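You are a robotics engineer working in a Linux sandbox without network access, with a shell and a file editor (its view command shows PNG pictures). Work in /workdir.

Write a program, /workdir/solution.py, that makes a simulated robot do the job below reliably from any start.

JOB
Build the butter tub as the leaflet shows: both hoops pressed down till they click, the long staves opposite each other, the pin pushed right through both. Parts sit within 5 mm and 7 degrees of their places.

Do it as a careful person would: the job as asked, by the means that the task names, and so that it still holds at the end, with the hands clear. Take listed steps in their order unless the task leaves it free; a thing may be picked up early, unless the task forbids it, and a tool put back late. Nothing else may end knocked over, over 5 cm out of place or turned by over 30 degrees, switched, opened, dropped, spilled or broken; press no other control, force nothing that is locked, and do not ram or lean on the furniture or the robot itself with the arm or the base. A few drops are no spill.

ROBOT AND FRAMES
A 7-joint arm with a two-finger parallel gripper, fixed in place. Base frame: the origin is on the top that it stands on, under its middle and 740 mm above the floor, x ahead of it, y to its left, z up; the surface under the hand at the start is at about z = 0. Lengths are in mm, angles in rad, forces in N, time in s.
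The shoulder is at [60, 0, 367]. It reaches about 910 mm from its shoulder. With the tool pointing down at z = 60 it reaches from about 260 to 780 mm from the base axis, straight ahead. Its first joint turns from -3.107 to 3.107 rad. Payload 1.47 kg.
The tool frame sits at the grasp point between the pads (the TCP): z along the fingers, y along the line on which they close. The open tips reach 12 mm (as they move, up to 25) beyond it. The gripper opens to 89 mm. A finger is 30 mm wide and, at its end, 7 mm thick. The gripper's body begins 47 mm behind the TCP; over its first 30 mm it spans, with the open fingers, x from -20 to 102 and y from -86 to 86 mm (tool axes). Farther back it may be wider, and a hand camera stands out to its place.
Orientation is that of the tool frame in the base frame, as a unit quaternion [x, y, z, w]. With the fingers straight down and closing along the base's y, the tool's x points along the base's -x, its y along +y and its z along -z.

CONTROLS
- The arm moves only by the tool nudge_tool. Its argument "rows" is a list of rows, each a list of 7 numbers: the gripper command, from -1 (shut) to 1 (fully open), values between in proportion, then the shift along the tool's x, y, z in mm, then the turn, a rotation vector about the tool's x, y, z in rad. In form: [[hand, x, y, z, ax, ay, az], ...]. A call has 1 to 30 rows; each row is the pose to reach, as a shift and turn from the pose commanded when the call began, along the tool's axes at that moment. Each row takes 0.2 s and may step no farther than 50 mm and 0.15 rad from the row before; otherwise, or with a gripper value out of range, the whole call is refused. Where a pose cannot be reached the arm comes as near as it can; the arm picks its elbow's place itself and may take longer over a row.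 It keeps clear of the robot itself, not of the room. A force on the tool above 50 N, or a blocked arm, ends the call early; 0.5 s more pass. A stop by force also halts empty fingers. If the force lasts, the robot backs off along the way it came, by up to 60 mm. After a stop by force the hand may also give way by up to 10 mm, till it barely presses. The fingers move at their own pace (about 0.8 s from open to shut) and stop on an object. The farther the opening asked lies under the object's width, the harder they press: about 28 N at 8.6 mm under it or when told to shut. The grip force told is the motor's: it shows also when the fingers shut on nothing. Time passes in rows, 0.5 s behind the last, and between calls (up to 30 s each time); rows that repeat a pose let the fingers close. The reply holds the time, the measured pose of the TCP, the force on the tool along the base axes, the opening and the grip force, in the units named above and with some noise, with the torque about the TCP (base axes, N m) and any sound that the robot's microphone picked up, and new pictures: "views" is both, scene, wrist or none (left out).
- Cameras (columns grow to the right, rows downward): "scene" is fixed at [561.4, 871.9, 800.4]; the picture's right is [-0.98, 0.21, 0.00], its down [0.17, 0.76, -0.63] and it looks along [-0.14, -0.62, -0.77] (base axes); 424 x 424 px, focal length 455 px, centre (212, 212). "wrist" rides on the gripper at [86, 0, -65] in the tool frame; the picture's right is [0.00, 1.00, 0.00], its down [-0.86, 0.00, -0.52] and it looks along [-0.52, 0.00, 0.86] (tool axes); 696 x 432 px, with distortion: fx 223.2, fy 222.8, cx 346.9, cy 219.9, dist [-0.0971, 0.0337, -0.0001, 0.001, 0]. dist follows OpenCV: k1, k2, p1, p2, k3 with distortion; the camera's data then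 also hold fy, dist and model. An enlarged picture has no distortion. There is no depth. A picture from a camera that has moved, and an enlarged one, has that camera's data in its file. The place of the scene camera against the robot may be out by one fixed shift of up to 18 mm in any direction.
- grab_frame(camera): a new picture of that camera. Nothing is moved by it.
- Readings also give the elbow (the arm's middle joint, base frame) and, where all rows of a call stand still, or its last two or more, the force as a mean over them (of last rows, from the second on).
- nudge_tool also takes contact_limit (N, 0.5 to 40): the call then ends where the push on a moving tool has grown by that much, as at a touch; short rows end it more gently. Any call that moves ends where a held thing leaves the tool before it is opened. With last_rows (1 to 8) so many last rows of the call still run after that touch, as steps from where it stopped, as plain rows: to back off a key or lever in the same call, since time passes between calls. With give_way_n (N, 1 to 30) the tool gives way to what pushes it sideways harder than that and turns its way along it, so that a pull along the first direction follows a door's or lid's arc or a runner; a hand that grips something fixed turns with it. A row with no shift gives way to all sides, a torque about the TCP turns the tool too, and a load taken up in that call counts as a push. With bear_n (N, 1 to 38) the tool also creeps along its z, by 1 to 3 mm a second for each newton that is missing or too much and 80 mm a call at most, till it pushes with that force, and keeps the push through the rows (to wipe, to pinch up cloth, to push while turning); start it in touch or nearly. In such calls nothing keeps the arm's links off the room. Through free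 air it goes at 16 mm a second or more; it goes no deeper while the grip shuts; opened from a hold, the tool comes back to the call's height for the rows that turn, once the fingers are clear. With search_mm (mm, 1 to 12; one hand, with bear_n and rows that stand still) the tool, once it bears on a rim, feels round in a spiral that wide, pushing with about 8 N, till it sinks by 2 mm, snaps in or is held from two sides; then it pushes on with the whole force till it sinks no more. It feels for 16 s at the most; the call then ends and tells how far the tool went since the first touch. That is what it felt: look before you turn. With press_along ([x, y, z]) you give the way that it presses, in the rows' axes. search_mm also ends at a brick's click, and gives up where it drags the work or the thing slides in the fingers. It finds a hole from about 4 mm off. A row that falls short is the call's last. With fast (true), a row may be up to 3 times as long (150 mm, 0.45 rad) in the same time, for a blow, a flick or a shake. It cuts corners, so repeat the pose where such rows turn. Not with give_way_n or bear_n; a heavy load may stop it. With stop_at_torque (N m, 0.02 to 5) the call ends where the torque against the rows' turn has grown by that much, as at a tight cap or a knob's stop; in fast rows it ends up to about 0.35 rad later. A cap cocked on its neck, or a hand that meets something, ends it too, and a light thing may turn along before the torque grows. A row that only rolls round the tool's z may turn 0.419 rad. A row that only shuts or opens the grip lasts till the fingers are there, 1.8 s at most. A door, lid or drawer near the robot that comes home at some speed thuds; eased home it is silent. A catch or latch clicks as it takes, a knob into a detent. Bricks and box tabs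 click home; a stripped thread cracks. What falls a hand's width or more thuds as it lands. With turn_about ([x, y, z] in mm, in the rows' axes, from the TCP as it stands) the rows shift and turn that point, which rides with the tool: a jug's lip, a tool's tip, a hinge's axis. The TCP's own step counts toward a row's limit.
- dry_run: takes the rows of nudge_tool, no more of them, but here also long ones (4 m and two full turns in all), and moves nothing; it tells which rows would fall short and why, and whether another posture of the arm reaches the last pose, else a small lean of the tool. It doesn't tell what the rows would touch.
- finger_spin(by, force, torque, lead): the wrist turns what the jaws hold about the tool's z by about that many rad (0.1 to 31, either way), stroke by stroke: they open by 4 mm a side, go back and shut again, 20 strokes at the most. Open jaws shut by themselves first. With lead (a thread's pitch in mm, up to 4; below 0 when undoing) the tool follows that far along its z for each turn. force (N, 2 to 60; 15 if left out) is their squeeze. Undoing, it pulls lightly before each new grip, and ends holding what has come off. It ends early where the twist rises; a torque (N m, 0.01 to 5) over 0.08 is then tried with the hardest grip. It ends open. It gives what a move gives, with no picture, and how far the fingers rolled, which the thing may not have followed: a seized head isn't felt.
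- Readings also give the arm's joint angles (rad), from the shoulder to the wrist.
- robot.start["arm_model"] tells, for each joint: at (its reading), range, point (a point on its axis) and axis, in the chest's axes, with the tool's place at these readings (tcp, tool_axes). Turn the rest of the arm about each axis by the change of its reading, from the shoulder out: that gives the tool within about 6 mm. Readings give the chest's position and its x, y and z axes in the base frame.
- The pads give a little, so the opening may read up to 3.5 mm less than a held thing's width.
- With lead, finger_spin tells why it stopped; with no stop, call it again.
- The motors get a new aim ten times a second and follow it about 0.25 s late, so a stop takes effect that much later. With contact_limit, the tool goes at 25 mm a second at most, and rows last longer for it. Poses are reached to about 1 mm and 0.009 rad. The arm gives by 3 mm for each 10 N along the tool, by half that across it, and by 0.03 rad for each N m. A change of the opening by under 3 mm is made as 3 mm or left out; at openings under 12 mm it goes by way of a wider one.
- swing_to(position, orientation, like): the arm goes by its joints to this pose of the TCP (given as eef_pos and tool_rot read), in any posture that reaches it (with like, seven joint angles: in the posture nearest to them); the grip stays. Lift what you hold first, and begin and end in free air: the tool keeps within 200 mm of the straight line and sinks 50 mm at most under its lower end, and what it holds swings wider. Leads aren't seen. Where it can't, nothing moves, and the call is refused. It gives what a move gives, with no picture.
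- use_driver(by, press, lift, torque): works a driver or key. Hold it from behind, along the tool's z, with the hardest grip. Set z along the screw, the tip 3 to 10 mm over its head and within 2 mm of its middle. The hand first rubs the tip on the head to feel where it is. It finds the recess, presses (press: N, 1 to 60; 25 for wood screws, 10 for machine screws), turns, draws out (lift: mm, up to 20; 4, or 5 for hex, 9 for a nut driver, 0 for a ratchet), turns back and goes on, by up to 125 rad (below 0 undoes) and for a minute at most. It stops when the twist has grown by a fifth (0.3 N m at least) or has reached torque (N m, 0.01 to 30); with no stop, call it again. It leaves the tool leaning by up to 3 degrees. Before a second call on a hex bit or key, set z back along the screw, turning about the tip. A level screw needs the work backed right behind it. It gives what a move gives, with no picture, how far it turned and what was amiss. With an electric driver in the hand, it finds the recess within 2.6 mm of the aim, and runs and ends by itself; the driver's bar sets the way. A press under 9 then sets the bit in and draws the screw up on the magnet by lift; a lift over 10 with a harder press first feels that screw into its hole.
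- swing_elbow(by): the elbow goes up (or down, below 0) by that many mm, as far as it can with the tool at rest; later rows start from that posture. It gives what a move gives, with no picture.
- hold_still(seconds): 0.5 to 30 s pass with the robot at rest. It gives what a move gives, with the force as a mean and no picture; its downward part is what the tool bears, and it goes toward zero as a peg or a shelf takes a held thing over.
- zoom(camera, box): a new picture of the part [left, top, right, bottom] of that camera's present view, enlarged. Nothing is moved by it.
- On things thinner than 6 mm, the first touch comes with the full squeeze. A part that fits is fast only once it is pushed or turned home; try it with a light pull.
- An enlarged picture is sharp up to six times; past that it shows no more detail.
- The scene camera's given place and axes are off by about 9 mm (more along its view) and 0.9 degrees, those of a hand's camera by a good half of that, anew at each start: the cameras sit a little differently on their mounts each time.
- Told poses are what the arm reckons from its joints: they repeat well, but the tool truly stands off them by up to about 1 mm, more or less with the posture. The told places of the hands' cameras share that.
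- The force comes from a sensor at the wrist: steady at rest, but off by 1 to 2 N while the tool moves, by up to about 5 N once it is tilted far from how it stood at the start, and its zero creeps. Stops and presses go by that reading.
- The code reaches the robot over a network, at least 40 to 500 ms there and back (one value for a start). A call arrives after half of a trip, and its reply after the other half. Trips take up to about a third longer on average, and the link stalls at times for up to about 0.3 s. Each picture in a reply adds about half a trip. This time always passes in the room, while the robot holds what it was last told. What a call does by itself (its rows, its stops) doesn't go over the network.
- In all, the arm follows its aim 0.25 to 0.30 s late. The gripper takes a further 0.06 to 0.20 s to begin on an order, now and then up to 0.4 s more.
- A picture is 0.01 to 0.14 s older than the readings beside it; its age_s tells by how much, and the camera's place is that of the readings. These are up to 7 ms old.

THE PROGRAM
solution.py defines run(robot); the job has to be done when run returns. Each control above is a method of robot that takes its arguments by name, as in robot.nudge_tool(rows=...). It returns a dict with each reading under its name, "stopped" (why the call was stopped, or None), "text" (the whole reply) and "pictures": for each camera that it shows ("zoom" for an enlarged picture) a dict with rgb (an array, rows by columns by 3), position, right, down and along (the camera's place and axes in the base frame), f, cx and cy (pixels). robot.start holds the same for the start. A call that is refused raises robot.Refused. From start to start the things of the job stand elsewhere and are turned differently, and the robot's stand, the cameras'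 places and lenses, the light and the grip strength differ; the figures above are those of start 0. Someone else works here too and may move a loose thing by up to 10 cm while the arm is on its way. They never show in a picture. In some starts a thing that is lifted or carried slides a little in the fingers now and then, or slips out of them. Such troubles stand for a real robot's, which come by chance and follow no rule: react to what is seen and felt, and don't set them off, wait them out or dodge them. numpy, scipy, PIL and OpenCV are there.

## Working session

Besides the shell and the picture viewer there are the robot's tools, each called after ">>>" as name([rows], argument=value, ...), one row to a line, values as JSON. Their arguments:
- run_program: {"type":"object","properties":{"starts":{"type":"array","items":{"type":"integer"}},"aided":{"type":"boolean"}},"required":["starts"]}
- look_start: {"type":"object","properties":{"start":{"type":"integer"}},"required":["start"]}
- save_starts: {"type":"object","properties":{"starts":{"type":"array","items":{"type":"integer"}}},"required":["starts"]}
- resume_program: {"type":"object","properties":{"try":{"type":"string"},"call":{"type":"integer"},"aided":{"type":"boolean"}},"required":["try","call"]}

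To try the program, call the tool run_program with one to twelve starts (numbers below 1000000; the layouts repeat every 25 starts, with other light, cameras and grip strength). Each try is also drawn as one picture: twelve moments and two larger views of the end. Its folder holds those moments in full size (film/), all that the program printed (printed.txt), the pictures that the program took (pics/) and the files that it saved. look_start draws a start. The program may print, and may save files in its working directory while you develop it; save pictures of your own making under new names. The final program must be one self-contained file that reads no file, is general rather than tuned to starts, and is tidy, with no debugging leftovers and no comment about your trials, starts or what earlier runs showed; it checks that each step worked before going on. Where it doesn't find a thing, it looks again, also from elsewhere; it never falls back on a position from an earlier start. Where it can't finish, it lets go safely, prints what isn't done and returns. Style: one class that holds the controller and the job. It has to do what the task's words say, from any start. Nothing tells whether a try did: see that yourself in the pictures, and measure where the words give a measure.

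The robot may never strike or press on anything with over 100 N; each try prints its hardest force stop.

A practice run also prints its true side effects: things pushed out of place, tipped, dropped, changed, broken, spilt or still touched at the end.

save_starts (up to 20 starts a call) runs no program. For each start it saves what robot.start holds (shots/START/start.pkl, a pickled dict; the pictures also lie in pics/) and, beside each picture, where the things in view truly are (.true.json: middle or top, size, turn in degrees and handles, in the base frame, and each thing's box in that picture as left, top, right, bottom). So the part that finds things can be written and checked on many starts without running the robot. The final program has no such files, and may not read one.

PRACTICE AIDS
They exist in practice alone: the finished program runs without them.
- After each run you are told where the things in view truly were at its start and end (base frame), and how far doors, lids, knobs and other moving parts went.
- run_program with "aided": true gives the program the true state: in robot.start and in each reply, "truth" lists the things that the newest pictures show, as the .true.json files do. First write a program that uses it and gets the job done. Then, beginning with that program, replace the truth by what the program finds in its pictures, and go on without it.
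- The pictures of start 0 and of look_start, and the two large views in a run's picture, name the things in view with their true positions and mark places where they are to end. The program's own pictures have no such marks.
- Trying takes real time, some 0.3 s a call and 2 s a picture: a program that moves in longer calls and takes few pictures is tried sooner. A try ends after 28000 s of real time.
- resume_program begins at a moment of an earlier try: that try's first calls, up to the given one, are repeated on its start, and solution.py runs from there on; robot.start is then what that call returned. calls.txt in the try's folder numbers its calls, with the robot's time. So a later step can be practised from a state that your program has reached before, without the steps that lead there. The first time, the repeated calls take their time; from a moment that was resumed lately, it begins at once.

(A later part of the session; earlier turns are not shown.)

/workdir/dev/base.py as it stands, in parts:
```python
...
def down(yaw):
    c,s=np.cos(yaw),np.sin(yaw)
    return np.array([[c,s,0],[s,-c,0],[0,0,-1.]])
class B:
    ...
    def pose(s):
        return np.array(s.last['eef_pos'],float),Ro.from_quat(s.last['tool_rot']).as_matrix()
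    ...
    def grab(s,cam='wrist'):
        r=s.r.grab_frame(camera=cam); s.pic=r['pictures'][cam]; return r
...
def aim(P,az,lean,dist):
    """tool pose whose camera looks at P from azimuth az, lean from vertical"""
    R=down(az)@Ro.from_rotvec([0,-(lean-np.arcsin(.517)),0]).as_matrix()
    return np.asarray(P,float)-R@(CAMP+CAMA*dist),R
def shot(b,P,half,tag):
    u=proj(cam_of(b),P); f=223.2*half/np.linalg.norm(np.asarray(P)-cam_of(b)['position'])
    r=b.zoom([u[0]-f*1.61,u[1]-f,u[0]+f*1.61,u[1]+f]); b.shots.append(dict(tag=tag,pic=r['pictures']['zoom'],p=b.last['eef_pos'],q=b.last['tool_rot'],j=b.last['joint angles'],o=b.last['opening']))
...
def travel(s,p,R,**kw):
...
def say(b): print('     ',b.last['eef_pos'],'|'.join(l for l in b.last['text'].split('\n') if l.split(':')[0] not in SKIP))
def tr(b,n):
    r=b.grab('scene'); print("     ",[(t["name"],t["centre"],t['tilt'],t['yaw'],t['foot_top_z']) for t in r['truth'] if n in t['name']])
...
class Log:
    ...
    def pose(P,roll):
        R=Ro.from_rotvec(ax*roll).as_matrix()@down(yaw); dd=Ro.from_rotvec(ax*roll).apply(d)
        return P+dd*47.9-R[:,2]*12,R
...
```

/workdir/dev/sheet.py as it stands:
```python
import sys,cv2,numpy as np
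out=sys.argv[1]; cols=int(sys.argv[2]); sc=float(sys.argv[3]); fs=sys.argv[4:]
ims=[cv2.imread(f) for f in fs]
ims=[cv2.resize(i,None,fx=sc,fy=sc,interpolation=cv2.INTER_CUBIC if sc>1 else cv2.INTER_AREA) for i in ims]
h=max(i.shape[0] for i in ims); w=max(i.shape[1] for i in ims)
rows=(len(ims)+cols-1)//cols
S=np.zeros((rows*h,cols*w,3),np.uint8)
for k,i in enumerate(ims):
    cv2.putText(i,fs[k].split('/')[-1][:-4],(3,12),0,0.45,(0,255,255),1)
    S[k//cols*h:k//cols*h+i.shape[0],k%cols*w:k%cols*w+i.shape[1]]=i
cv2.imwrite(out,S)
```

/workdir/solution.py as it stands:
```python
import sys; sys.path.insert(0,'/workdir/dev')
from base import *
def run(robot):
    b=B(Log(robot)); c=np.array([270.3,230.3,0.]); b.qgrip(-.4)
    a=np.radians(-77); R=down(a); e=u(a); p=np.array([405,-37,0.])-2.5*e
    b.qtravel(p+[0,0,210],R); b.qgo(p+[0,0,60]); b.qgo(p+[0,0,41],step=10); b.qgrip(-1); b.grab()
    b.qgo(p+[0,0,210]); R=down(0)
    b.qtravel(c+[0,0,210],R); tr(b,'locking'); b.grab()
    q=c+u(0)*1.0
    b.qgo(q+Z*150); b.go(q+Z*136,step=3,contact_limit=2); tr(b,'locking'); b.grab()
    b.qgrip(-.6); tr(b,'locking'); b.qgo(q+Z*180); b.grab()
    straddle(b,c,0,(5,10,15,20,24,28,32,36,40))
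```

```bash
cd /workdir; cat runs/034_start1/printed.txt | cut -c1-400; python dev/sheet.py dev/a.png 2 1 runs/034_start1/pics/*wrist.png
```

```text
      [('locking pin', [273.0, 229.0, 191.0], 0, 0.0, [182.0, 201.0])]
  !! nudge_tool ["stopped in row 6: the force on the tool changed by as much as was asked; the commanded pose now lies on the row's line, as far along as the tool got"]
go [271.3 230.3 136. ] err [0.5 0.  4.2] [-0.002  0.002 -0.006] F [-0.2, -0.2, 1.4] q [0.757, -0.106, 0.073, 2.806, 0.019, 0.443, 0.819] stopped in row 6: the force on the tool changed by as much as was asked; the commanded pose now lies on the row's line, as far along as the tool got 361.0
clock: 361.0
eef_pos: [271.8, 230.3, 140.2]
tool_rot: [1.0, -0.003, -0.001, 0.001]
wrist_force: [-0.2, -0.2, 1.4]
moment: [0.02, -0.04, 0.0]
opening: 7.1
grip_force: 28.3
joint angles: [0.757, -0.106, 0.073, 2.806, 0.019, 0.443, 0.819]
elbow: [73.0, 17.1, 664.0]
joints allow a turn about the tool's z of: [2.269, -4.014]
chest position: [-0.0, 0.0, 366.9]
chest axes: [[1.0, 0.0, 0.0], [0.0, 1.0, 0.0], [0.0, 0.0, 1.0]]
stopped in row 6: the force on the tool changed by as much as was asked; the commanded pose now lies on the row's line, as far along as the tool got
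      [('locking pin', [274.0, 230.0, 122.0], 0, 0.0, [113.0, 132.0])]
      [('locking pin', [275.0, 230.0, 120.0], 0, 0.0, [111.0, 129.0])]
z131.0 P3 H-0 T0 m-0.01| z130.2 P9 H-2 T1 m-0.17| z129.8 P14 H-3 T2 m-0.09| z129.5 P16 H-1 T0 m-0.01| z129.3 P26 H-3 T3 m0.21| z129.2 P28 H-2 T2 m0.09| z129.1 P31 H-1 T3 m0.08| z129.0 P38 H-4 T1 m0.15| z129.0 P39 H-2 T2 m0.10|
      [('wide hoop', [271.0, 231.0, 26.0], 0, -85.0, [12.0, 40.0]), ('narrow hoop', [271.0, 231.0, 105.0], 1, -27.0, [93.0, 117.0])]
      [('locking pin', [275.0, 230.0, 120.0], 0, 0.0, [110.0, 129.0])]
      [('wide hoop', [271.0, 231.0, 26.0], 0, -85.0, [12.0, 40.0]), ('narrow hoop', [270.0, 231.0, 105.0], 0, -26.0, [95.0, 114.0])]
      [('locking pin', [275.0, 230.0, 120.0], 0, 0.0, [111.0, 129.0])]
```

View /workdir/dev/a.png

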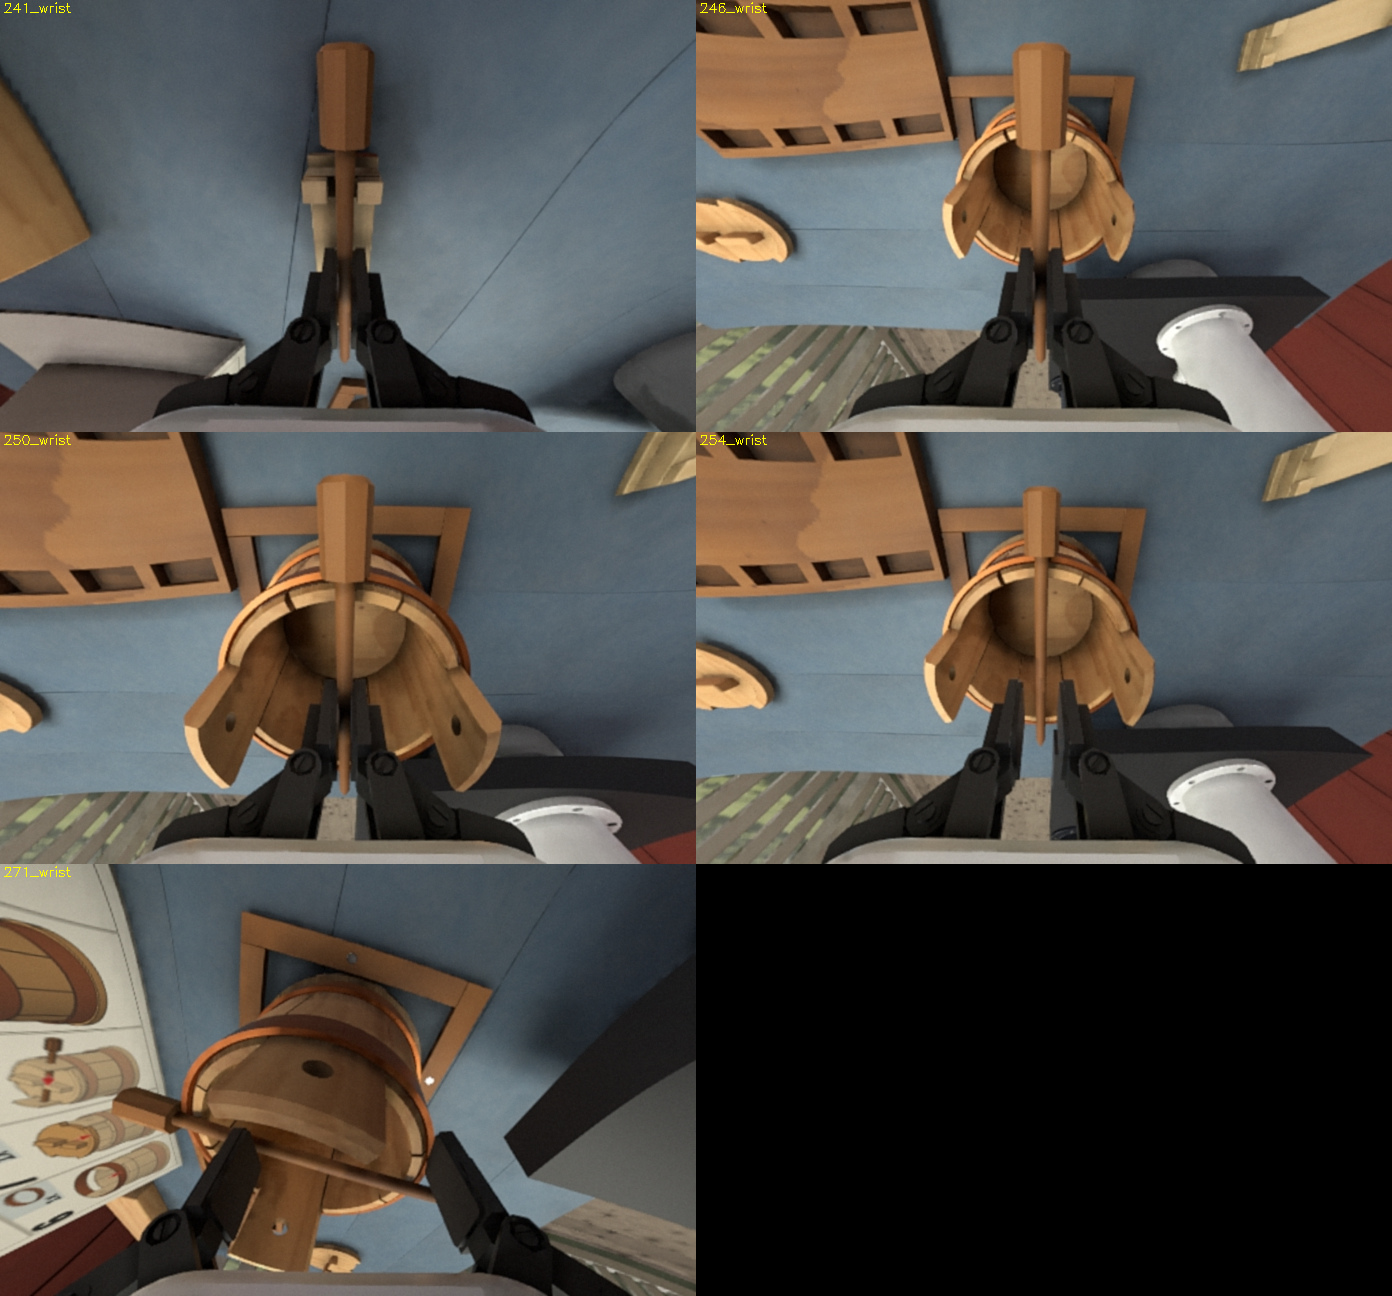

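```bash
cd /workdir; sed -i 's/q=c+u(0)\*1.0/q=c-u(0)*2.2/; s/b.go(q+Z\*136/b.qgo(q+Z*136/' solution.py
```

```text
(no output)
```

>>> resume_program(try="023_start1", call=191, aided=true)

```text
start 1: the program ran to its end; ended at 388 s after 35 calls; force stops 0; side effects: none; picture: runs/035_start1/film.png
truly, at the start (base frame, mm): long stave middle [397.0, 580.0, 77.0], turned -86.0 degrees; short stave middle [308.0, 573.0, 58.0], turned -86.0 degrees; short stave middle [312.0, 504.0, 58.0], turned -86.0 degrees; short stave middle [317.0, 434.0, 58.0], turned -86.0 degrees; long stave middle [411.0, 370.0, 77.0], turned -86.0 degrees; short stave middle [322.0, 364.0, 58.0], turned -86.0 degrees; short stave middle [402.0, 510.0, 58.0], turned -86.0 degrees; short stave middle [407.0, 440.0, 58.0], turned -86.0 degrees; tub lid middle [168.0, 701.0, 17.0], turned -1.0 degrees; locking pin middle [405.0, -37.0, 22.0], turned -77.0 degrees; wide hoop middle [272.0, 54.0, 14.0], turned -85.0 degrees; narrow hoop middle [205.0, -139.0, 10.0], turned -61.0 degrees; stave stand middle [359.0, 472.0, 11.0], turned -86.0 degrees; tub bottom middle [270.0, 230.0, 15.0], turned -90.0 degrees
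truly, at the end (base frame, mm): long stave middle [272.0, 290.0, 85.0], turned 179.0 degrees; short stave middle [211.0, 232.0, 66.0], turned -91.0 degrees; short stave middle [229.0, 273.0, 66.0], turned -135.0 degrees; short stave middle [313.0, 273.0, 66.0], turned 134.0 degrees; long stave middle [270.0, 171.0, 85.0], turned -1.0 degrees; short stave middle [312.0, 188.0, 66.0], turned 44.0 degrees; short stave middle [228.0, 188.0, 66.0], turned -45.0 degrees; short stave middle [330.0, 229.0, 66.0], turned 89.0 degrees; tub lid middle [168.0, 701.0, 17.0], turned -1.0 degrees; locking pin middle [270.0, 227.0, 121.0], turned -1.0 degrees; wide hoop middle [271.0, 231.0, 26.0], turned -85.0 degrees; narrow hoop middle [271.0, 231.0, 104.0], turned -27.0 degrees; tub bottom middle [271.0, 231.0, 15.0], turned -90.0 degrees; stave stand middle [359.0, 472.0, 11.0], turned -86.0 degrees; tub leaflet middle [565.0, 291.0, 133.0], turned -92.0 degrees; pin rest middle [403.0, -34.0, 12.0], turned -77.0 degrees
      [('locking pin', [273.0, 229.0, 191.0], 0, 0.0, [182.0, 201.0])]
  !! nudge_tool ["stopped in row 6: the force on the tool changed by as much as was asked; the commanded pose now lies on the row's line, as far along as the tool got"]
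      [('locking pin', [271.0, 229.0, 123.0], 0, 0.0, [114.0, 132.0])]
      [('locking pin', [271.0, 229.0, 122.0], 2, 0.0, [110.0, 133.0])]
  !! nudge_tool ['heard: snap']
z132.1 P4 H-0 T1 m-0.14| z131.8 P12 H-2 T1 m-0.23| z131.7 P14 H-2 T0 m-0.03| z131.6 P18 H-1 T2 m0.01| z131.2 P23 H-2 T2 m0.05| z130.8 P30 H-3 T2 m0.03|
      [('wide hoop', [271.0, 231.0, 26.0], 0, -85.0, [12.0, 40.0]), ('narrow hoop', [271.0, 231.0, 104.0], 0, -27.0, [94.0, 113.0])]
      [('locking pin', [271.0, 230.0, 121.0], 5, 0.0, [109.0, 132.0])]
      [('wide hoop', [271.0, 231.0, 26.0], 0, -85.0, [12.0, 40.0]), ('narrow hoop', [271.0, 231.0, 104.0], 0, -27.0, [94.0, 113.0])]
      [('locking pin', [270.0, 227.0, 121.0], 23, -1.0, [108.0, 134.0])]
```

```bash
cd /workdir
tail -3 runs/035_start1/calls.txt
cat > solution.py <<'EOF'
import sys; sys.path.insert(0,'/workdir/dev')
from base import *
def run(robot):
    b=B(Log(robot)); c=np.array([270.8,230.8,0.]); b.qgrip(-.3)
    p=np.array([270,227,0.]); R=down(0)
    b.qtravel(p+Z*190,R); b.qgo(p+Z*160); b.qgo(p+Z*140,step=10); b.qgrip(-1); say(b); b.qgo(p+Z*210)
    p=np.array([320,20,0.]); R=down(-np.pi/2)
    b.qtravel(p+Z*210,R); b.qgo(p+Z*50); b.qgo(p+Z*20,step=3,contact_limit=2); say(b); tr(b,'locking'); b.qgrip(-.4); b.qgo(p+Z*210); tr(b,'locking'); b.grab()
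    L=np.array([168,701,0.]); R=down(np.pi/2)
    b.travel(c+Z*230,down(0)); b.travel(L+[0,-150,190],R); shot(b,L+Z*15,90,'lid')
    b.travel(L+[0,-230,130],Ro.from_rotvec([.8,0,0]).as_matrix()@R); shot(b,L+Z*15,70,'lid')
    b.travel(L+[0,-170,60],Ro.from_rotvec([1.1,0,0]).as_matrix()@R); shot(b,L+Z*15,60,'lid');  b.travel(L+[0,-170,120],R)
    R=down(np.radians(89)); b.travel(L+Z*90,R); b.grab(); b.qgo(L+Z*60); b.qgo(L+Z*35,step=3,contact_limit=3); say(b); z=b.pose()[0][2]
    b.qgo(L+Z*(z+5)); b.qgrip(-1); say(b); b.qgo(L+Z*100); tr(b,'lid'); b.grab()
    b.qtravel(L+[0,-250,150],R); b.qtravel(c+[0,150,220],R); R=down(0); b.qtravel(c+Z*220,R); tr(b,'lid'); b.grab()
    b.qgo(c+Z*190); b.qgo(c+Z*140,step=4,contact_limit=4); say(b); tr(b,'lid'); b.grab(); b.qgrip(-.3); b.qgo(c+Z*220); tr(b,'lid'); b.grab()
    pickle.dump(b.shots,open('lid.pkl','wb'))
EOF
```

```text
224 387.2 s nudge_tool
225 387.5 s grab_frame
226 387.9 s grab_frame
```

>>> resume_program(try="035_start1", call=226, aided=true)

```text
start 1: the program crashed; ended at 419 s after 17 calls; force stops 0; side effects: none; picture: runs/036_start1/film.png
truly, at the start (base frame, mm): long stave middle [397.0, 580.0, 77.0], turned -86.0 degrees; short stave middle [308.0, 573.0, 58.0], turned -86.0 degrees; short stave middle [312.0, 504.0, 58.0], turned -86.0 degrees; short stave middle [317.0, 434.0, 58.0], turned -86.0 degrees; long stave middle [411.0, 370.0, 77.0], turned -86.0 degrees; short stave middle [322.0, 364.0, 58.0], turned -86.0 degrees; short stave middle [402.0, 510.0, 58.0], turned -86.0 degrees; short stave middle [407.0, 440.0, 58.0], turned -86.0 degrees; tub lid middle [168.0, 701.0, 17.0], turned -1.0 degrees; locking pin middle [405.0, -37.0, 22.0], turned -77.0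 degrees; wide hoop middle [272.0, 54.0, 14.0], turned -85.0 degrees; narrow hoop middle [205.0, -139.0, 10.0], turned -61.0 degrees; stave stand middle [359.0, 472.0, 11.0], turned -86.0 degrees; tub bottom middle [270.0, 230.0, 15.0], turned -90.0 degrees
truly, at the end (base frame, mm): long stave middle [272.0, 290.0, 85.0], turned 179.0 degrees; short stave middle [211.0, 232.0, 66.0], turned -91.0 degrees; short stave middle [229.0, 273.0, 66.0], turned -135.0 degrees; short stave middle [313.0, 273.0, 66.0], turned 134.0 degrees; long stave middle [270.0, 171.0, 85.0], turned -1.0 degrees; short stave middle [228.0, 188.0, 66.0], turned -45.0 degrees; tub lid middle [168.0, 701.0, 17.0], turned -1.0 degrees; locking pin middle [319.0, 19.0, 6.0], turned -90.0 degrees; wide hoop middle [271.0, 231.0, 26.0], turned -85.0 degrees; narrow hoop middle [271.0, 231.0, 104.0], turned -27.0 degrees; stave stand middle [359.0, 472.0, 11.0], turned -86.0 degrees; tub bottom middle [271.0, 231.0, 15.0], turned -90.0 degrees
      [270.2, 226.4, 139.9] mean force: [0.19, -0.33, 0.99]|moment: [0.06, 0.05, 0.02]|opening: 7.1
  !! nudge_tool ["stopped in row 11: the force on the tool changed by as much as was asked; the commanded pose now lies on the row's line, as far along as the tool got"]
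      [319.6, 19.7, 25.9] moment: [0.05, 0.06, 0.0]|opening: 7.1|stopped in row 11: the force on the tool changed by as much as was asked; the commanded pose now lies on the row's line, as far along as the tool got
      [('locking pin', [319.0, 19.0, 7.0], 23, -90.0, [-7.0, 21.0])]
      [('locking pin', [319.0, 19.0, 6.0], 23, -90.0, [-8.0, 21.0])]
tr [270.8 230.8 230. ] err [-0.4  0.9  0. ] [-0.006 -0.002 -0.004] q [0.794, -0.391, 0.042, 2.724, 0.016, 0.812, 0.826] [13.9, -44.1, 658.0] None 415.2
tr [168. 551. 190.] err [0.4 0.4 0.4] [-0.003  0.    -0.001] q [1.14, 0.48, 0.267, 1.826, -0.162, 0.86, -0.084] [123.1, 168.8, 603.9] None 418.5
Traceback (most recent call last):
  File "solution.py", line 10, in run
    b.travel(c+Z*230,down(0)); b.travel(L+[0,-150,190],R); shot(b,L+Z*15,90,'lid')
                                                           ~~~~^^^^^^^^^^^^^^^^^^^
  File "/workdir/dev/base.py", line 55, in shot
    r=b.zoom([u[0]-f*1.61,u[1]-f,u[0]+f*1.61,u[1]+f]); b.shots.append(dict(tag=tag,pic=r['pictures']['zoom'],p=b.last['eef_pos'],q=b.last['tool_rot'],j=b.last['joint angles'],o=b.last['opening']))
  File "/workdir/dev/base.py", line 36, in zoom
    r=s.r.zoom(camera=cam,box=[float(b) for b in box]); return r
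  File "/workdir/dev/base.py", line 100, in g
    o=f(**k); x=[l for l in o['text'].split('\n') if l.split(':')[0] not in KNOWN and l.strip()]
Refused: -77.29912791186813 is not a number from 0 to 432
```

```bash
cd /workdir; cat runs/036_start1/printed.txt | cut -c1-300; python dev/sheet.py dev/a.png 2 1 $(ls runs/036_start1/pics/*{wrist,zoom}.png | sort | head -10)
```

```text
      [270.2, 226.4, 139.9] mean force: [0.19, -0.33, 0.99]|moment: [0.06, 0.05, 0.02]|opening: 7.1
  !! nudge_tool ["stopped in row 11: the force on the tool changed by as much as was asked; the commanded pose now lies on the row's line, as far along as the tool got"]
      [319.6, 19.7, 25.9] moment: [0.05, 0.06, 0.0]|opening: 7.1|stopped in row 11: the force on the tool changed by as much as was asked; the commanded pose now lies on the row's line, as far along as the tool got
      [('locking pin', [319.0, 19.0, 7.0], 23, -90.0, [-7.0, 21.0])]
      [('locking pin', [319.0, 19.0, 6.0], 23, -90.0, [-8.0, 21.0])]
tr [270.8 230.8 230. ] err [-0.4  0.9  0. ] [-0.006 -0.002 -0.004] q [0.794, -0.391, 0.042, 2.724, 0.016, 0.812, 0.826] [13.9, -44.1, 658.0] None 415.2
tr [168. 551. 190.] err [0.4 0.4 0.4] [-0.003  0.    -0.001] q [1.14, 0.48, 0.267, 1.826, -0.162, 0.86, -0.084] [123.1, 168.8, 603.9] None 418.5
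Traceback (most recent call last):
  File "solution.py", line 10, in run
    b.travel(c+Z*230,down(0)); b.travel(L+[0,-150,190],R); shot(b,L+Z*15,90,'lid')
                                                           ~~~~^^^^^^^^^^^^^^^^^^^
  File "/workdir/dev/base.py", line 55, in shot
    r=b.zoom([u[0]-f*1.61,u[1]-f,u[0]+f*1.61,u[1]+f]); b.shots.append(dict(tag=tag,pic=r['pictures']['zoom'],p=b.last['eef_pos'],q=b.last['tool_rot'],j=b.last['joint angles'],o=b.last['opening']))
  File "/workdir/dev/base.py", line 36, in zoom
    r=s.r.zoom(camera=cam,box=[float(b) for b in box]); return r
  File "/workdir/dev/base.py", line 100, in g
    o=f(**k); x=[l for l in o['text'].split('\n') if l.split(':')[0] not in KNOWN and l.strip()]
Refused: -77.29912791186813 is not a number from 0 to 432ls: cannot access 'runs/036_start1/pics/*zoom.png': No such file or directory
```

View /workdir/dev/a.png

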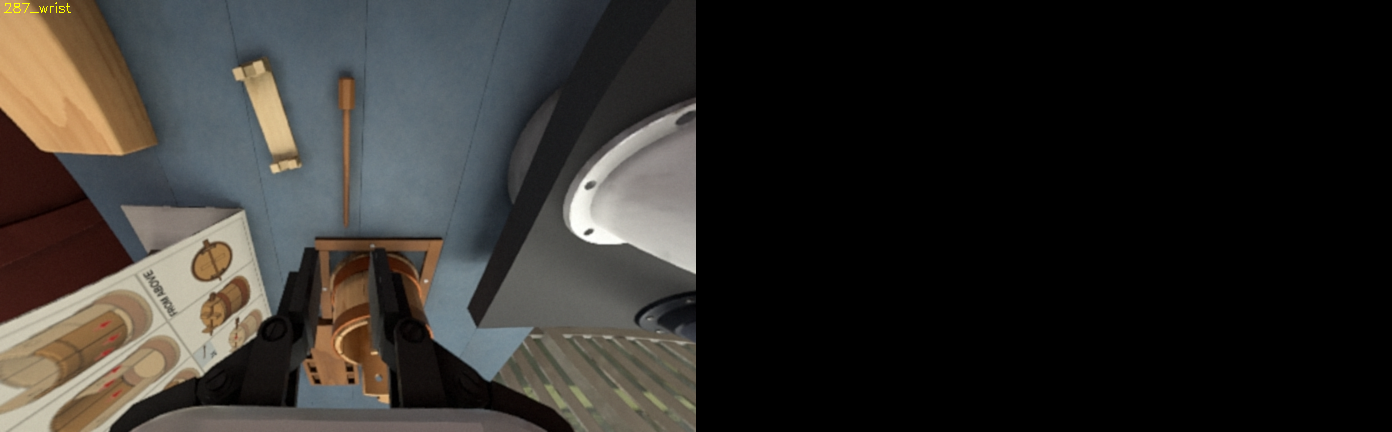

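```bash
cd /workdir; tail -4 runs/036_start1/calls.txt
cat > solution.py <<'EOF'
import sys; sys.path.insert(0,'/workdir/dev')
from base import *
def run(robot):
    b=B(Log(robot)); c=np.array([270.8,230.8,0.]); b.g=-.3
    L=np.array([168,701,0.])
    for az,ln,d in ((90,.05,250),(90,-.4,230),(90,-.6,200),(50,-.5,200),(130,-.5,200)):
        p,R=aim(L+Z*15,np.radians(az),ln,d); print(p); b.travel(p,R); shot(b,L+Z*15,72,'lid')
    R=down(np.radians(89)); b.travel(L+[0,-100,150],R)
    b.travel(L+Z*90,R); b.grab(); b.qgo(L+Z*60); b.qgo(L+Z*35,step=3,contact_limit=3); say(b); z=b.pose()[0][2]
    b.qgo(L+Z*(z+5)); b.qgrip(-1); say(b); b.qgo(L+Z*100); tr(b,'lid'); b.grab()
    b.qtravel(L+[0,-250,150],R); b.qtravel(c+[0,150,220],R); R=down(0); b.qtravel(c+Z*220,R); tr(b,'lid'); b.grab()
    b.qgo(c+Z*190); b.qgo(c+Z*140,step=4,contact_limit=4); say(b); tr(b,'lid'); b.grab(); b.qgrip(-.3); b.qgo(c+Z*220); tr(b,'lid'); b.grab()
    pickle.dump(b.shots,open('lid.pkl','wb'))
EOF
```

```text
239 411.5 s grab_frame
240 411.9 s grab_frame
241 415.2 s nudge_tool
242 418.5 s nudge_tool
```

>>> resume_program(try="036_start1", call=241, aided=true)

```text
start 1: the program ran to its end; ended at 462 s after 33 calls; force stops 0; side effects: none; picture: runs/037_start1/film.png
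truly, at the start (base frame, mm): long stave middle [397.0, 580.0, 77.0], turned -86.0 degrees; short stave middle [308.0, 573.0, 58.0], turned -86.0 degrees; short stave middle [312.0, 504.0, 58.0], turned -86.0 degrees; short stave middle [317.0, 434.0, 58.0], turned -86.0 degrees; long stave middle [411.0, 370.0, 77.0], turned -86.0 degrees; short stave middle [322.0, 364.0, 58.0], turned -86.0 degrees; short stave middle [402.0, 510.0, 58.0], turned -86.0 degrees; short stave middle [407.0, 440.0, 58.0], turned -86.0 degrees; tub lid middle [168.0, 701.0, 17.0], turned -1.0 degrees; locking pin middle [405.0, -37.0, 22.0], turned -77.0 degrees; wide hoop middle [272.0, 54.0, 14.0], turned -85.0 degrees; narrow hoop middle [205.0, -139.0, 10.0], turned -61.0 degrees; stave stand middle [359.0, 472.0, 11.0], turned -86.0 degrees; tub bottom middle [270.0, 230.0, 15.0], turned -90.0 degrees
truly, at the end (base frame, mm): long stave middle [272.0, 290.0, 85.0], turned 179.0 degrees; short stave middle [211.0, 232.0, 66.0], turned -91.0 degrees; short stave middle [229.0, 273.0, 66.0], turned -135.0 degrees; short stave middle [313.0, 273.0, 66.0], turned 134.0 degrees; long stave middle [270.0, 171.0, 85.0], turned -1.0 degrees; short stave middle [312.0, 188.0, 66.0], turned 44.0 degrees; short stave middle [228.0, 188.0, 66.0], turned -45.0 degrees; short stave middle [330.0, 229.0, 66.0], turned 89.0 degrees; tub lid middle [168.0, 701.0, 17.0], turned -1.0 degrees; locking pin middle [319.0, 19.0, 6.0], turned -90.0 degrees; wide hoop middle [271.0, 231.0, 26.0], turned -85.0 degrees; narrow hoop middle [271.0, 231.0, 104.0], turned -27.0 degrees; tub bottom middle [271.0, 231.0, 15.0], turned -90.0 degrees; tub leaflet middle [565.0, 291.0, 133.0], turned -92.0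 degrees; stave stand middle [359.0, 472.0, 11.0], turned -86.0 degrees; pin rest middle [403.0, -34.0, 12.0], turned -77.0 degrees
0.517, -1.635, -1.175, 1.141] [224.1, 239.2, 298.0] None 428.9
  !! nudge_tool ['out of reach, approached as far as the arm can: row 12 (row 12: the arm is stretched; short by 8.0 mm and 0.122 rad)']
tr [168. 601. 150.] err [  8.6   5.1 -12. ] [0.179 0.01  0.118] q [1.477, 1.424, -0.942, 0.407, -2.115, -1.319, 2.604] [130.1, 288.9, 379.0] None 432.6
clock: 432.6
eef_pos: [176.6, 606.1, 138.0]
tool_rot: [0.668, 0.739, 0.059, -0.067]
wrist_force: [0.1, -0.4, 0.3]
moment: [0.06, 0.02, 0.0]
opening: 31.3
grip_force: 0.0
joint angles: [1.477, 1.424, -0.942, 0.407, -2.115, -1.319, 2.604]
elbow: [130.1, 288.9, 379.0]
out of reach, approached as far as the arm can: row 12 (row 12: the arm is stretched; short by 8.0 mm and 0.122 rad)
joints allow a turn about the tool's z of: [0.524, -5.585]
chest position: [-0.0, 0.0, 366.9]
chest axes: [[1.0, 0.0001, 0.0], [-0.0001, 1.0, 0.0], [0.0, 0.0, 1.0]]
  !! nudge_tool ['out of reach, approached as far as the arm can: row 1 (row 1: the arm is stretched; short by 35.0 mm and 0.07 rad)']
tr [168. 701.  90.] err [  8.8 -94.7  46.9] [0.181 0.01  0.109] q [1.48, 1.424, -0.942, 0.415, -2.112, -1.314, 2.608] [128.9, 289.1, 379.9] None 433.7
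clock: 433.7
eef_pos: [176.8, 606.3, 136.9]
tool_rot: [0.671, 0.736, 0.06, -0.068]
wrist_force: [0.5, 0.0, 0.4]
moment: [0.02, 0.08, 0.01]
opening: 31.3
grip_force: 0.0
joint angles: [1.48, 1.424, -0.942, 0.415, -2.112, -1.314, 2.608]
elbow: [128.9, 289.1, 379.9]
out of reach, approached as far as the arm can: row 1 (row 1: the arm is stretched; short by 35.0 mm and 0.07 rad)
joints allow a turn about the tool's z of: [0.524, -5.585]
chest position: [-0.0, 0.0, 366.9]
chest axes: [[1.0, 0.0, 0.0], [0.0, 1.0, 0.0], [0.0, 0.0, 1.0]]
  !! nudge_tool ['out of reach, approached as far as the arm can: row 1 (row 1: the arm is stretched; short by 39.0 mm and 0.0 rad)']
      [176.2, 606.4, 110.3] moment: [0.02, 0.01, 0.02]|opening: 31.3
      [175.7, 604.3, 189.8] mean force: [0.2, -0.16, 0.63]|moment: [0.03, 0.02, 0.01]|opening: 0.0
      [('tub lid', [168.0, 701.0, 17.0], 0, -1.0, [0.0, 34.0])]
  !! nudge_tool ["out of reach, approached as far as the arm can: row 4 (row 4: the arm would meet the robot's body; short by 34.0 mm and 0.035 rad)"]
      [('tub lid', [168.0, 701.0, 17.0], 0, -1.0, [0.0, 34.0])]
      [271.1, 231.4, 140.6] moment: [0.03, 0.07, 0.01]|opening: 0.0
      [('tub lid', [168.0, 701.0, 17.0], 0, -1.0, [0.0, 34.0])]
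      [('tub lid', [168.0, 701.0, 17.0], 0, -1.0, [0.0, 34.0])]
```

```bash
cd /workdir; grep -E '^(tr|\[|  !!)' runs/037_start1/printed.txt | cut -c1-260 | head -20; python dev/sheet.py dev/a.png 2 1 $(ls runs/037_start1/pics/*zoom.png | sort | head -10)
```

```text
[168.    668.767 166.274]
tr [168.    668.767 166.274] err [-1.3   -0.467  3.426] [ 0.007 -0.001  0.003] q [1.035, 0.695, 0.375, 1.799, -0.445, 0.216, 0.11] [157.8, 203.1, 561.0] None 419.1
[168.    613.966 118.773]
tr [168.    613.966 118.773] err [ 0.1   -0.266  0.227] [-0.004  0.004  0.004] q [1.299, 0.826, -0.037, 2.136, -0.377, -0.78, 0.119] [130.0, 240.8, 527.1] None 421.3
[168.    612.024  74.653]
tr [168.    612.024  74.653] err [0.7   0.176 0.947] [-0.002  0.005  0.003] q [1.292, 1.114, -0.028, 1.998, -0.312, -1.121, 0.042] [140.0, 274.8, 449.0] None 422.9
[114.921 637.743  83.238]
tr [114.921 637.743  83.238] err [ 0.979 -0.743  0.162] [ 0.002 -0.     0.003] q [1.775, 1.148, 0.073, 1.634, 1.148, -0.918, -0.414] [-3.1, 281.9, 439.0] None 425.4
[221.079 637.743  83.238]
tr [221.079 637.743  83.238] err [-0.679 -1.543 -0.838] [-0.003  0.001 -0.004] q [1.019, 1.634, -0.279, 0.517, -1.635, -1.175, 1.141] [224.1, 239.2, 298.0] None 428.9
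  !! nudge_tool ['out of reach, approached as far as the arm can: row 12 (row 12: the arm is stretched; short by 8.0 mm and 0.122 rad)']
tr [168. 601. 150.] err [  8.6   5.1 -12. ] [0.179 0.01  0.118] q [1.477, 1.424, -0.942, 0.407, -2.115, -1.319, 2.604] [130.1, 288.9, 379.0] None 432.6
  !! nudge_tool ['out of reach, approached as far as the arm can: row 1 (row 1: the arm is stretched; short by 35.0 mm and 0.07 rad)']
tr [168. 701.  90.] err [  8.8 -94.7  46.9] [0.181 0.01  0.109] q [1.48, 1.424, -0.942, 0.415, -2.112, -1.314, 2.608] [128.9, 289.1, 379.9] None 433.7
  !! nudge_tool ['out of reach, approached as far as the arm can: row 1 (row 1: the arm is stretched; short by 39.0 mm and 0.0 rad)']
  !! nudge_tool ["out of reach, approached as far as the arm can: row 4 (row 4: the arm would meet the robot's body; short by 34.0 mm and 0.035 rad)"]
```

View /workdir/dev/a.png

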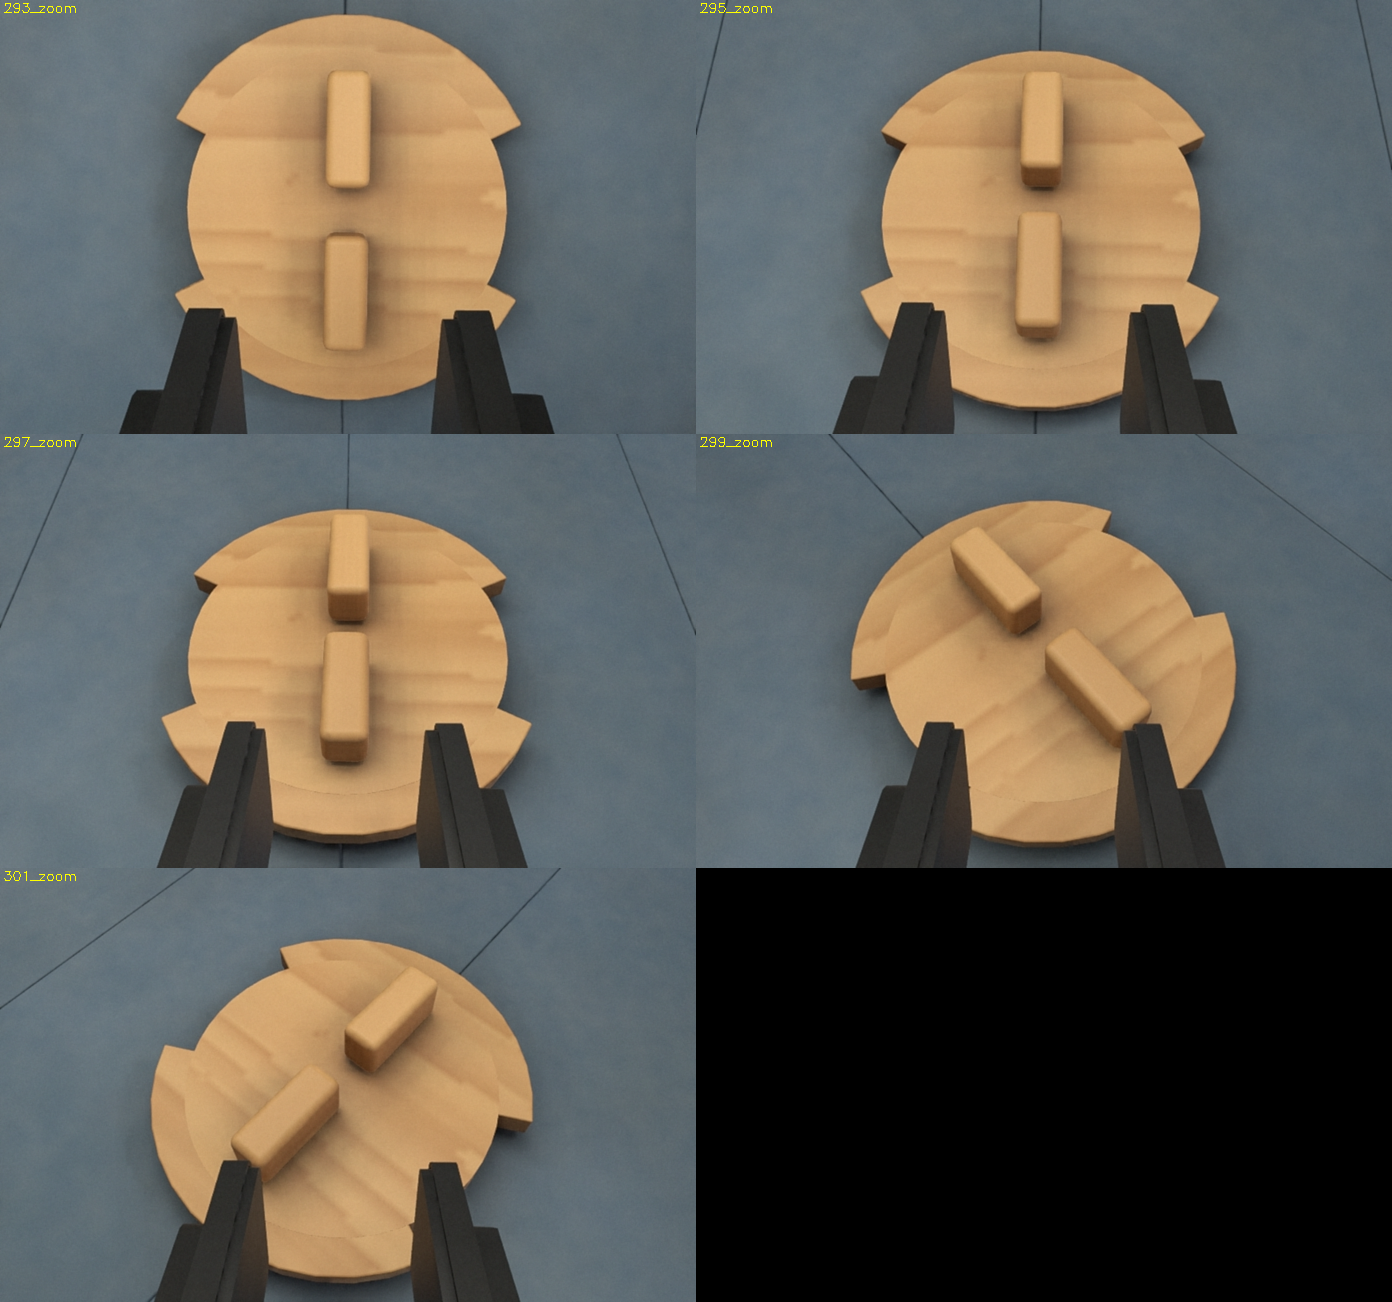

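```bash
cd /workdir; cp runs/037_start1/lid.pkl dev/lid.pkl
cat > solution.py <<'EOF'
import sys; sys.path.insert(0,'/workdir/dev')
from base import *
def run(robot):
    b=B(Log(robot)); c=np.array([270.8,230.8,0.]); b.g=-.3
    L=np.array([168,701,0.])
    R=down(np.radians(89)); b.travel(L+[0,-100,150],R)
    b.travel(L+Z*90,R); b.grab(); b.qgo(L+Z*60); b.qgo(L+Z*35,step=3,contact_limit=3); say(b); z=b.pose()[0][2]
    b.qgo(L+Z*(z+5)); b.qgrip(-1); say(b); b.qgo(L+Z*100); tr(b,'lid'); b.grab()
    b.qtravel(L+[0,-250,150],R); b.qtravel(c+[0,150,220],R); R=down(0); b.travel(c+Z*220,R); tr(b,'lid'); b.grab()
    b.qgo(c+Z*190); b.qgo(c+Z*140,step=4,contact_limit=4); say(b); tr(b,'lid'); b.grab(); b.qgrip(-.3); b.qgo(c+Z*220); tr(b,'lid'); b.grab()
    p=np.array([319,19-81,0.]); R=down(-np.pi/2)
    b.travel(p+Z*220,R); b.qgo(p+Z*50); b.qgo(p+Z*26,step=8); b.qgrip(-1); say(b); b.qgo(p+Z*150); tr(b,'locking'); b.grab()
    shot(b,b.p+[0,170,-18],30,'tip')
    t=[t for t in b.grab('scene')['truth'] if 'locking' in t['name']]
    p=c+[0,-64-175.5-15,150.3]; b.travel(p,R); tr(b,'locking'); b.grab(); shot(b,b.p+[0,170,-18],30,'tip')
    b.qgo(c+[0,-70,150.3],step=8,contact_limit=5); say(b); tr(b,'locking'); b.grab()
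    b.qgrip(-.3); b.qgo(b.p+Z*60); b.grab(); tr(b,'locking')
EOF
```

```text
(no output)
```

>>> resume_program(try="036_start1", call=241, aided=true)

```text
start 1: the program ran to its end; ended at 468 s after 43 calls; force stops 0; side effects: none; picture: runs/038_start1/film.png
truly, at the start (base frame, mm): long stave middle [397.0, 580.0, 77.0], turned -86.0 degrees; short stave middle [308.0, 573.0, 58.0], turned -86.0 degrees; short stave middle [312.0, 504.0, 58.0], turned -86.0 degrees; short stave middle [317.0, 434.0, 58.0], turned -86.0 degrees; long stave middle [411.0, 370.0, 77.0], turned -86.0 degrees; short stave middle [322.0, 364.0, 58.0], turned -86.0 degrees; short stave middle [402.0, 510.0, 58.0], turned -86.0 degrees; short stave middle [407.0, 440.0, 58.0], turned -86.0 degrees; tub lid middle [168.0, 701.0, 17.0], turned -1.0 degrees; locking pin middle [405.0, -37.0, 22.0], turned -77.0 degrees; wide hoop middle [272.0, 54.0, 14.0], turned -85.0 degrees; narrow hoop middle [205.0, -139.0, 10.0], turned -61.0 degrees; stave stand middle [359.0, 472.0, 11.0], turned -86.0 degrees; tub bottom middle [270.0, 230.0, 15.0], turned -90.0 degrees
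truly, at the end (base frame, mm): long stave middle [272.0, 290.0, 85.0], turned 179.0 degrees; short stave middle [211.0, 232.0, 66.0], turned -91.0 degrees; short stave middle [229.0, 273.0, 66.0], turned -135.0 degrees; short stave middle [313.0, 272.0, 66.0], turned 134.0 degrees; long stave middle [269.0, 171.0, 85.0], turned -2.0 degrees; short stave middle [312.0, 188.0, 66.0], turned 44.0 degrees; short stave middle [227.0, 189.0, 66.0], turned -46.0 degrees; tub lid middle [271.0, 230.0, 127.0], turned -90.0 degrees; locking pin middle [262.0, 35.0, 6.0], turned -84.0 degrees; wide hoop middle [271.0, 231.0, 26.0], turned -85.0 degrees; narrow hoop middle [271.0, 231.0, 104.0], turned -27.0 degrees; pin rest middle [403.0, -34.0, 12.0], turned -77.0 degrees; tub bottom middle [271.0, 231.0, 15.0], turned -90.0 degrees; juniper billet middle [590.0, -150.0, 28.0], turned -92.0 degrees; tub leaflet middle [565.0, 291.0, 133.0], turned -92.0 degrees
est position: [-0.0, 0.0, 366.9]
chest axes: [[1.0, 0.0, 0.0], [0.0, 1.0, 0.0], [0.0, 0.0, 1.0]]
  !! nudge_tool ["stopped in row 10: the force on the tool changed by as much as was asked; the commanded pose now lies on the row's line, as far along as the tool got"]
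      [168.0, 702.2, 40.0] moment: [0.03, 0.04, 0.0]|opening: 31.3|stopped in row 10: the force on the tool changed by as much as was asked; the commanded pose now lies on the row's line, as far along as the tool got
      [167.7, 701.2, 44.7] mean force: [0.25, -0.25, 0.35]|moment: [0.05, 0.02, 0.04]|opening: 13.9
      [('tub lid', [168.0, 701.0, 72.0], 0, -1.0, [55.0, 89.0])]
tr [270.8 230.8 220. ] err [ 0.6 -0.7 -2.2] [0.004 0.    0.004] q [0.604, -0.377, 0.234, 2.747, 0.127, 0.763, 0.724] [4.2, -24.2, 658.1] None 437.3
      [('tub lid', [272.0, 230.0, 189.0], 0, -90.0, [172.0, 207.0])]
  !! nudge_tool ["stopped in row 10: the force on the tool changed by as much as was asked; the commanded pose now lies on the row's line, as far along as the tool got"]
      [272.3, 230.9, 156.0] moment: [0.02, 0.02, 0.02]|opening: 13.9|stopped in row 10: the force on the tool changed by as much as was asked; the commanded pose now lies on the row's line, as far along as the tool got
      [('tub lid', [272.0, 230.0, 127.0], 0, -90.0, [110.0, 144.0])]
      [('tub lid', [272.0, 230.0, 127.0], 0, -90.0, [110.0, 144.0])]
tr [319. -62. 220.] err [-1.7 -0.4 -0.1] [ 0.     0.    -0.001] q [-0.204, -0.578, -0.038, 2.89, -0.03, 0.829, 1.358] [-53.9, 21.8, 641.0] None 450.1
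      [318.0, -61.8, 25.9] mean force: [0.04, 0.04, 0.36]|moment: [0.0, -0.02, 0.0]|opening: 16.3
      [('locking pin', [317.0, 19.0, 130.0], 23, -90.0, [116.0, 145.0])]
tr [270.8 -23.7 150.3] err [-1.3 -0.4 -0.6] [ 0.     0.    -0.003] q [-0.079, -0.585, -0.058, 3.145, -0.058, 0.581, 1.494] [-58.0, 6.0, 640.2] None 459.6
      [('locking pin', [269.0, 57.0, 130.0], 23, -90.0, [115.0, 144.0])]
  !! nudge_tool ["stopped in row 4: the force on the tool changed by as much as was asked; the commanded pose now lies on the row's line, as far along as the tool got"]
      [269.9, -4.2, 149.9] moment: [0.03, 0.04, 0.0]|opening: 16.3|stopped in row 4: the force on the tool changed by as much as was asked; the commanded pose now lies on the row's line, as far along as the tool got
      [('locking pin', [269.0, 76.0, 132.0], 23, -90.0, [119.0, 145.0])]
  !! nudge_tool ['heard: thud']
      [('locking pin', [262.0, 35.0, 6.0], 23, -84.0, [-8.0, 21.0])]
```

```bash
cd /workdir; cat runs/038_start1/printed.txt | cut -c1-260; python dev/sheet.py dev/a.png 3 .75 $(ls runs/038_start1/pics/*{wrist,zoom}.png | sort | head -12)
```

```text
tr [168. 601. 150.] err [-1.2 -0.4  2.6] [ 0.003 -0.     0.003] q [1.169, 0.691, 0.278, 1.607, -0.229, 0.871, -0.024] [134.8, 213.1, 561.0] None 418.5
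tr [168. 701.  90.] err [-1.6 -0.8  2.7] [0.001 0.001 0.003] q [1.311, 1.204, 0.239, 0.85, -0.248, 1.108, -0.045] [123.0, 285.1, 424.9] None 420.1
clock: 420.1
eef_pos: [166.4, 700.2, 92.7]
tool_rot: [0.712, 0.702, 0.0, -0.001]
wrist_force: [0.1, -0.3, -0.4]
moment: [0.05, 0.01, 0.01]
opening: 31.3
grip_force: 0.1
joint angles: [1.311, 1.204, 0.239, 0.85, -0.248, 1.108, -0.045]
elbow: [123.0, 285.1, 424.9]
joints allow a turn about the tool's z of: [3.316, -3.142]
chest position: [-0.0, 0.0, 366.9]
chest axes: [[1.0, 0.0, 0.0], [0.0, 1.0, 0.0], [0.0, 0.0, 1.0]]
  !! nudge_tool ["stopped in row 10: the force on the tool changed by as much as was asked; the commanded pose now lies on the row's line, as far along as the tool got"]
      [168.0, 702.2, 40.0] moment: [0.03, 0.04, 0.0]|opening: 31.3|stopped in row 10: the force on the tool changed by as much as was asked; the commanded pose now lies on the row's line, as far along as the tool got
      [167.7, 701.2, 44.7] mean force: [0.25, -0.25, 0.35]|moment: [0.05, 0.02, 0.04]|opening: 13.9
      [('tub lid', [168.0, 701.0, 72.0], 0, -1.0, [55.0, 89.0])]
tr [270.8 230.8 220. ] err [ 0.6 -0.7 -2.2] [0.004 0.    0.004] q [0.604, -0.377, 0.234, 2.747, 0.127, 0.763, 0.724] [4.2, -24.2, 658.1] None 437.3
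      [('tub lid', [272.0, 230.0, 189.0], 0, -90.0, [172.0, 207.0])]
  !! nudge_tool ["stopped in row 10: the force on the tool changed by as much as was asked; the commanded pose now lies on the row's line, as far along as the tool got"]
      [272.3, 230.9, 156.0] moment: [0.02, 0.02, 0.02]|opening: 13.9|stopped in row 10: the force on the tool changed by as much as was asked; the commanded pose now lies on the row's line, as far along as the tool got
      [('tub lid', [272.0, 230.0, 127.0], 0, -90.0, [110.0, 144.0])]
      [('tub lid', [272.0, 230.0, 127.0], 0, -90.0, [110.0, 144.0])]
tr [319. -62. 220.] err [-1.7 -0.4 -0.1] [ 0.     0.    -0.001] q [-0.204, -0.578, -0.038, 2.89, -0.03, 0.829, 1.358] [-53.9, 21.8, 641.0] None 450.1
      [318.0, -61.8, 25.9] mean force: [0.04, 0.04, 0.36]|moment: [0.0, -0.02, 0.0]|opening: 16.3
      [('locking pin', [317.0, 19.0, 130.0], 23, -90.0, [116.0, 145.0])]
tr [270.8 -23.7 150.3] err [-1.3 -0.4 -0.6] [ 0.     0.    -0.003] q [-0.079, -0.585, -0.058, 3.145, -0.058, 0.581, 1.494] [-58.0, 6.0, 640.2] None 459.6
      [('locking pin', [269.0, 57.0, 130.0], 23, -90.0, [115.0, 144.0])]
  !! nudge_tool ["stopped in row 4: the force on the tool changed by as much as was asked; the commanded pose now lies on the row's line, as far along as the tool got"]
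      [269.9, -4.2, 149.9] moment: [0.03, 0.04, 0.0]|opening: 16.3|stopped in row 4: the force on the tool changed by as much as was asked; the commanded pose now lies on the row's line, as far along as the tool got
      [('locking pin', [269.0, 76.0, 132.0], 23, -90.0, [119.0, 145.0])]
  !! nudge_tool ['heard: thud']
      [('locking pin', [262.0, 35.0, 6.0], 23, -84.0, [-8.0, 21.0])]
```

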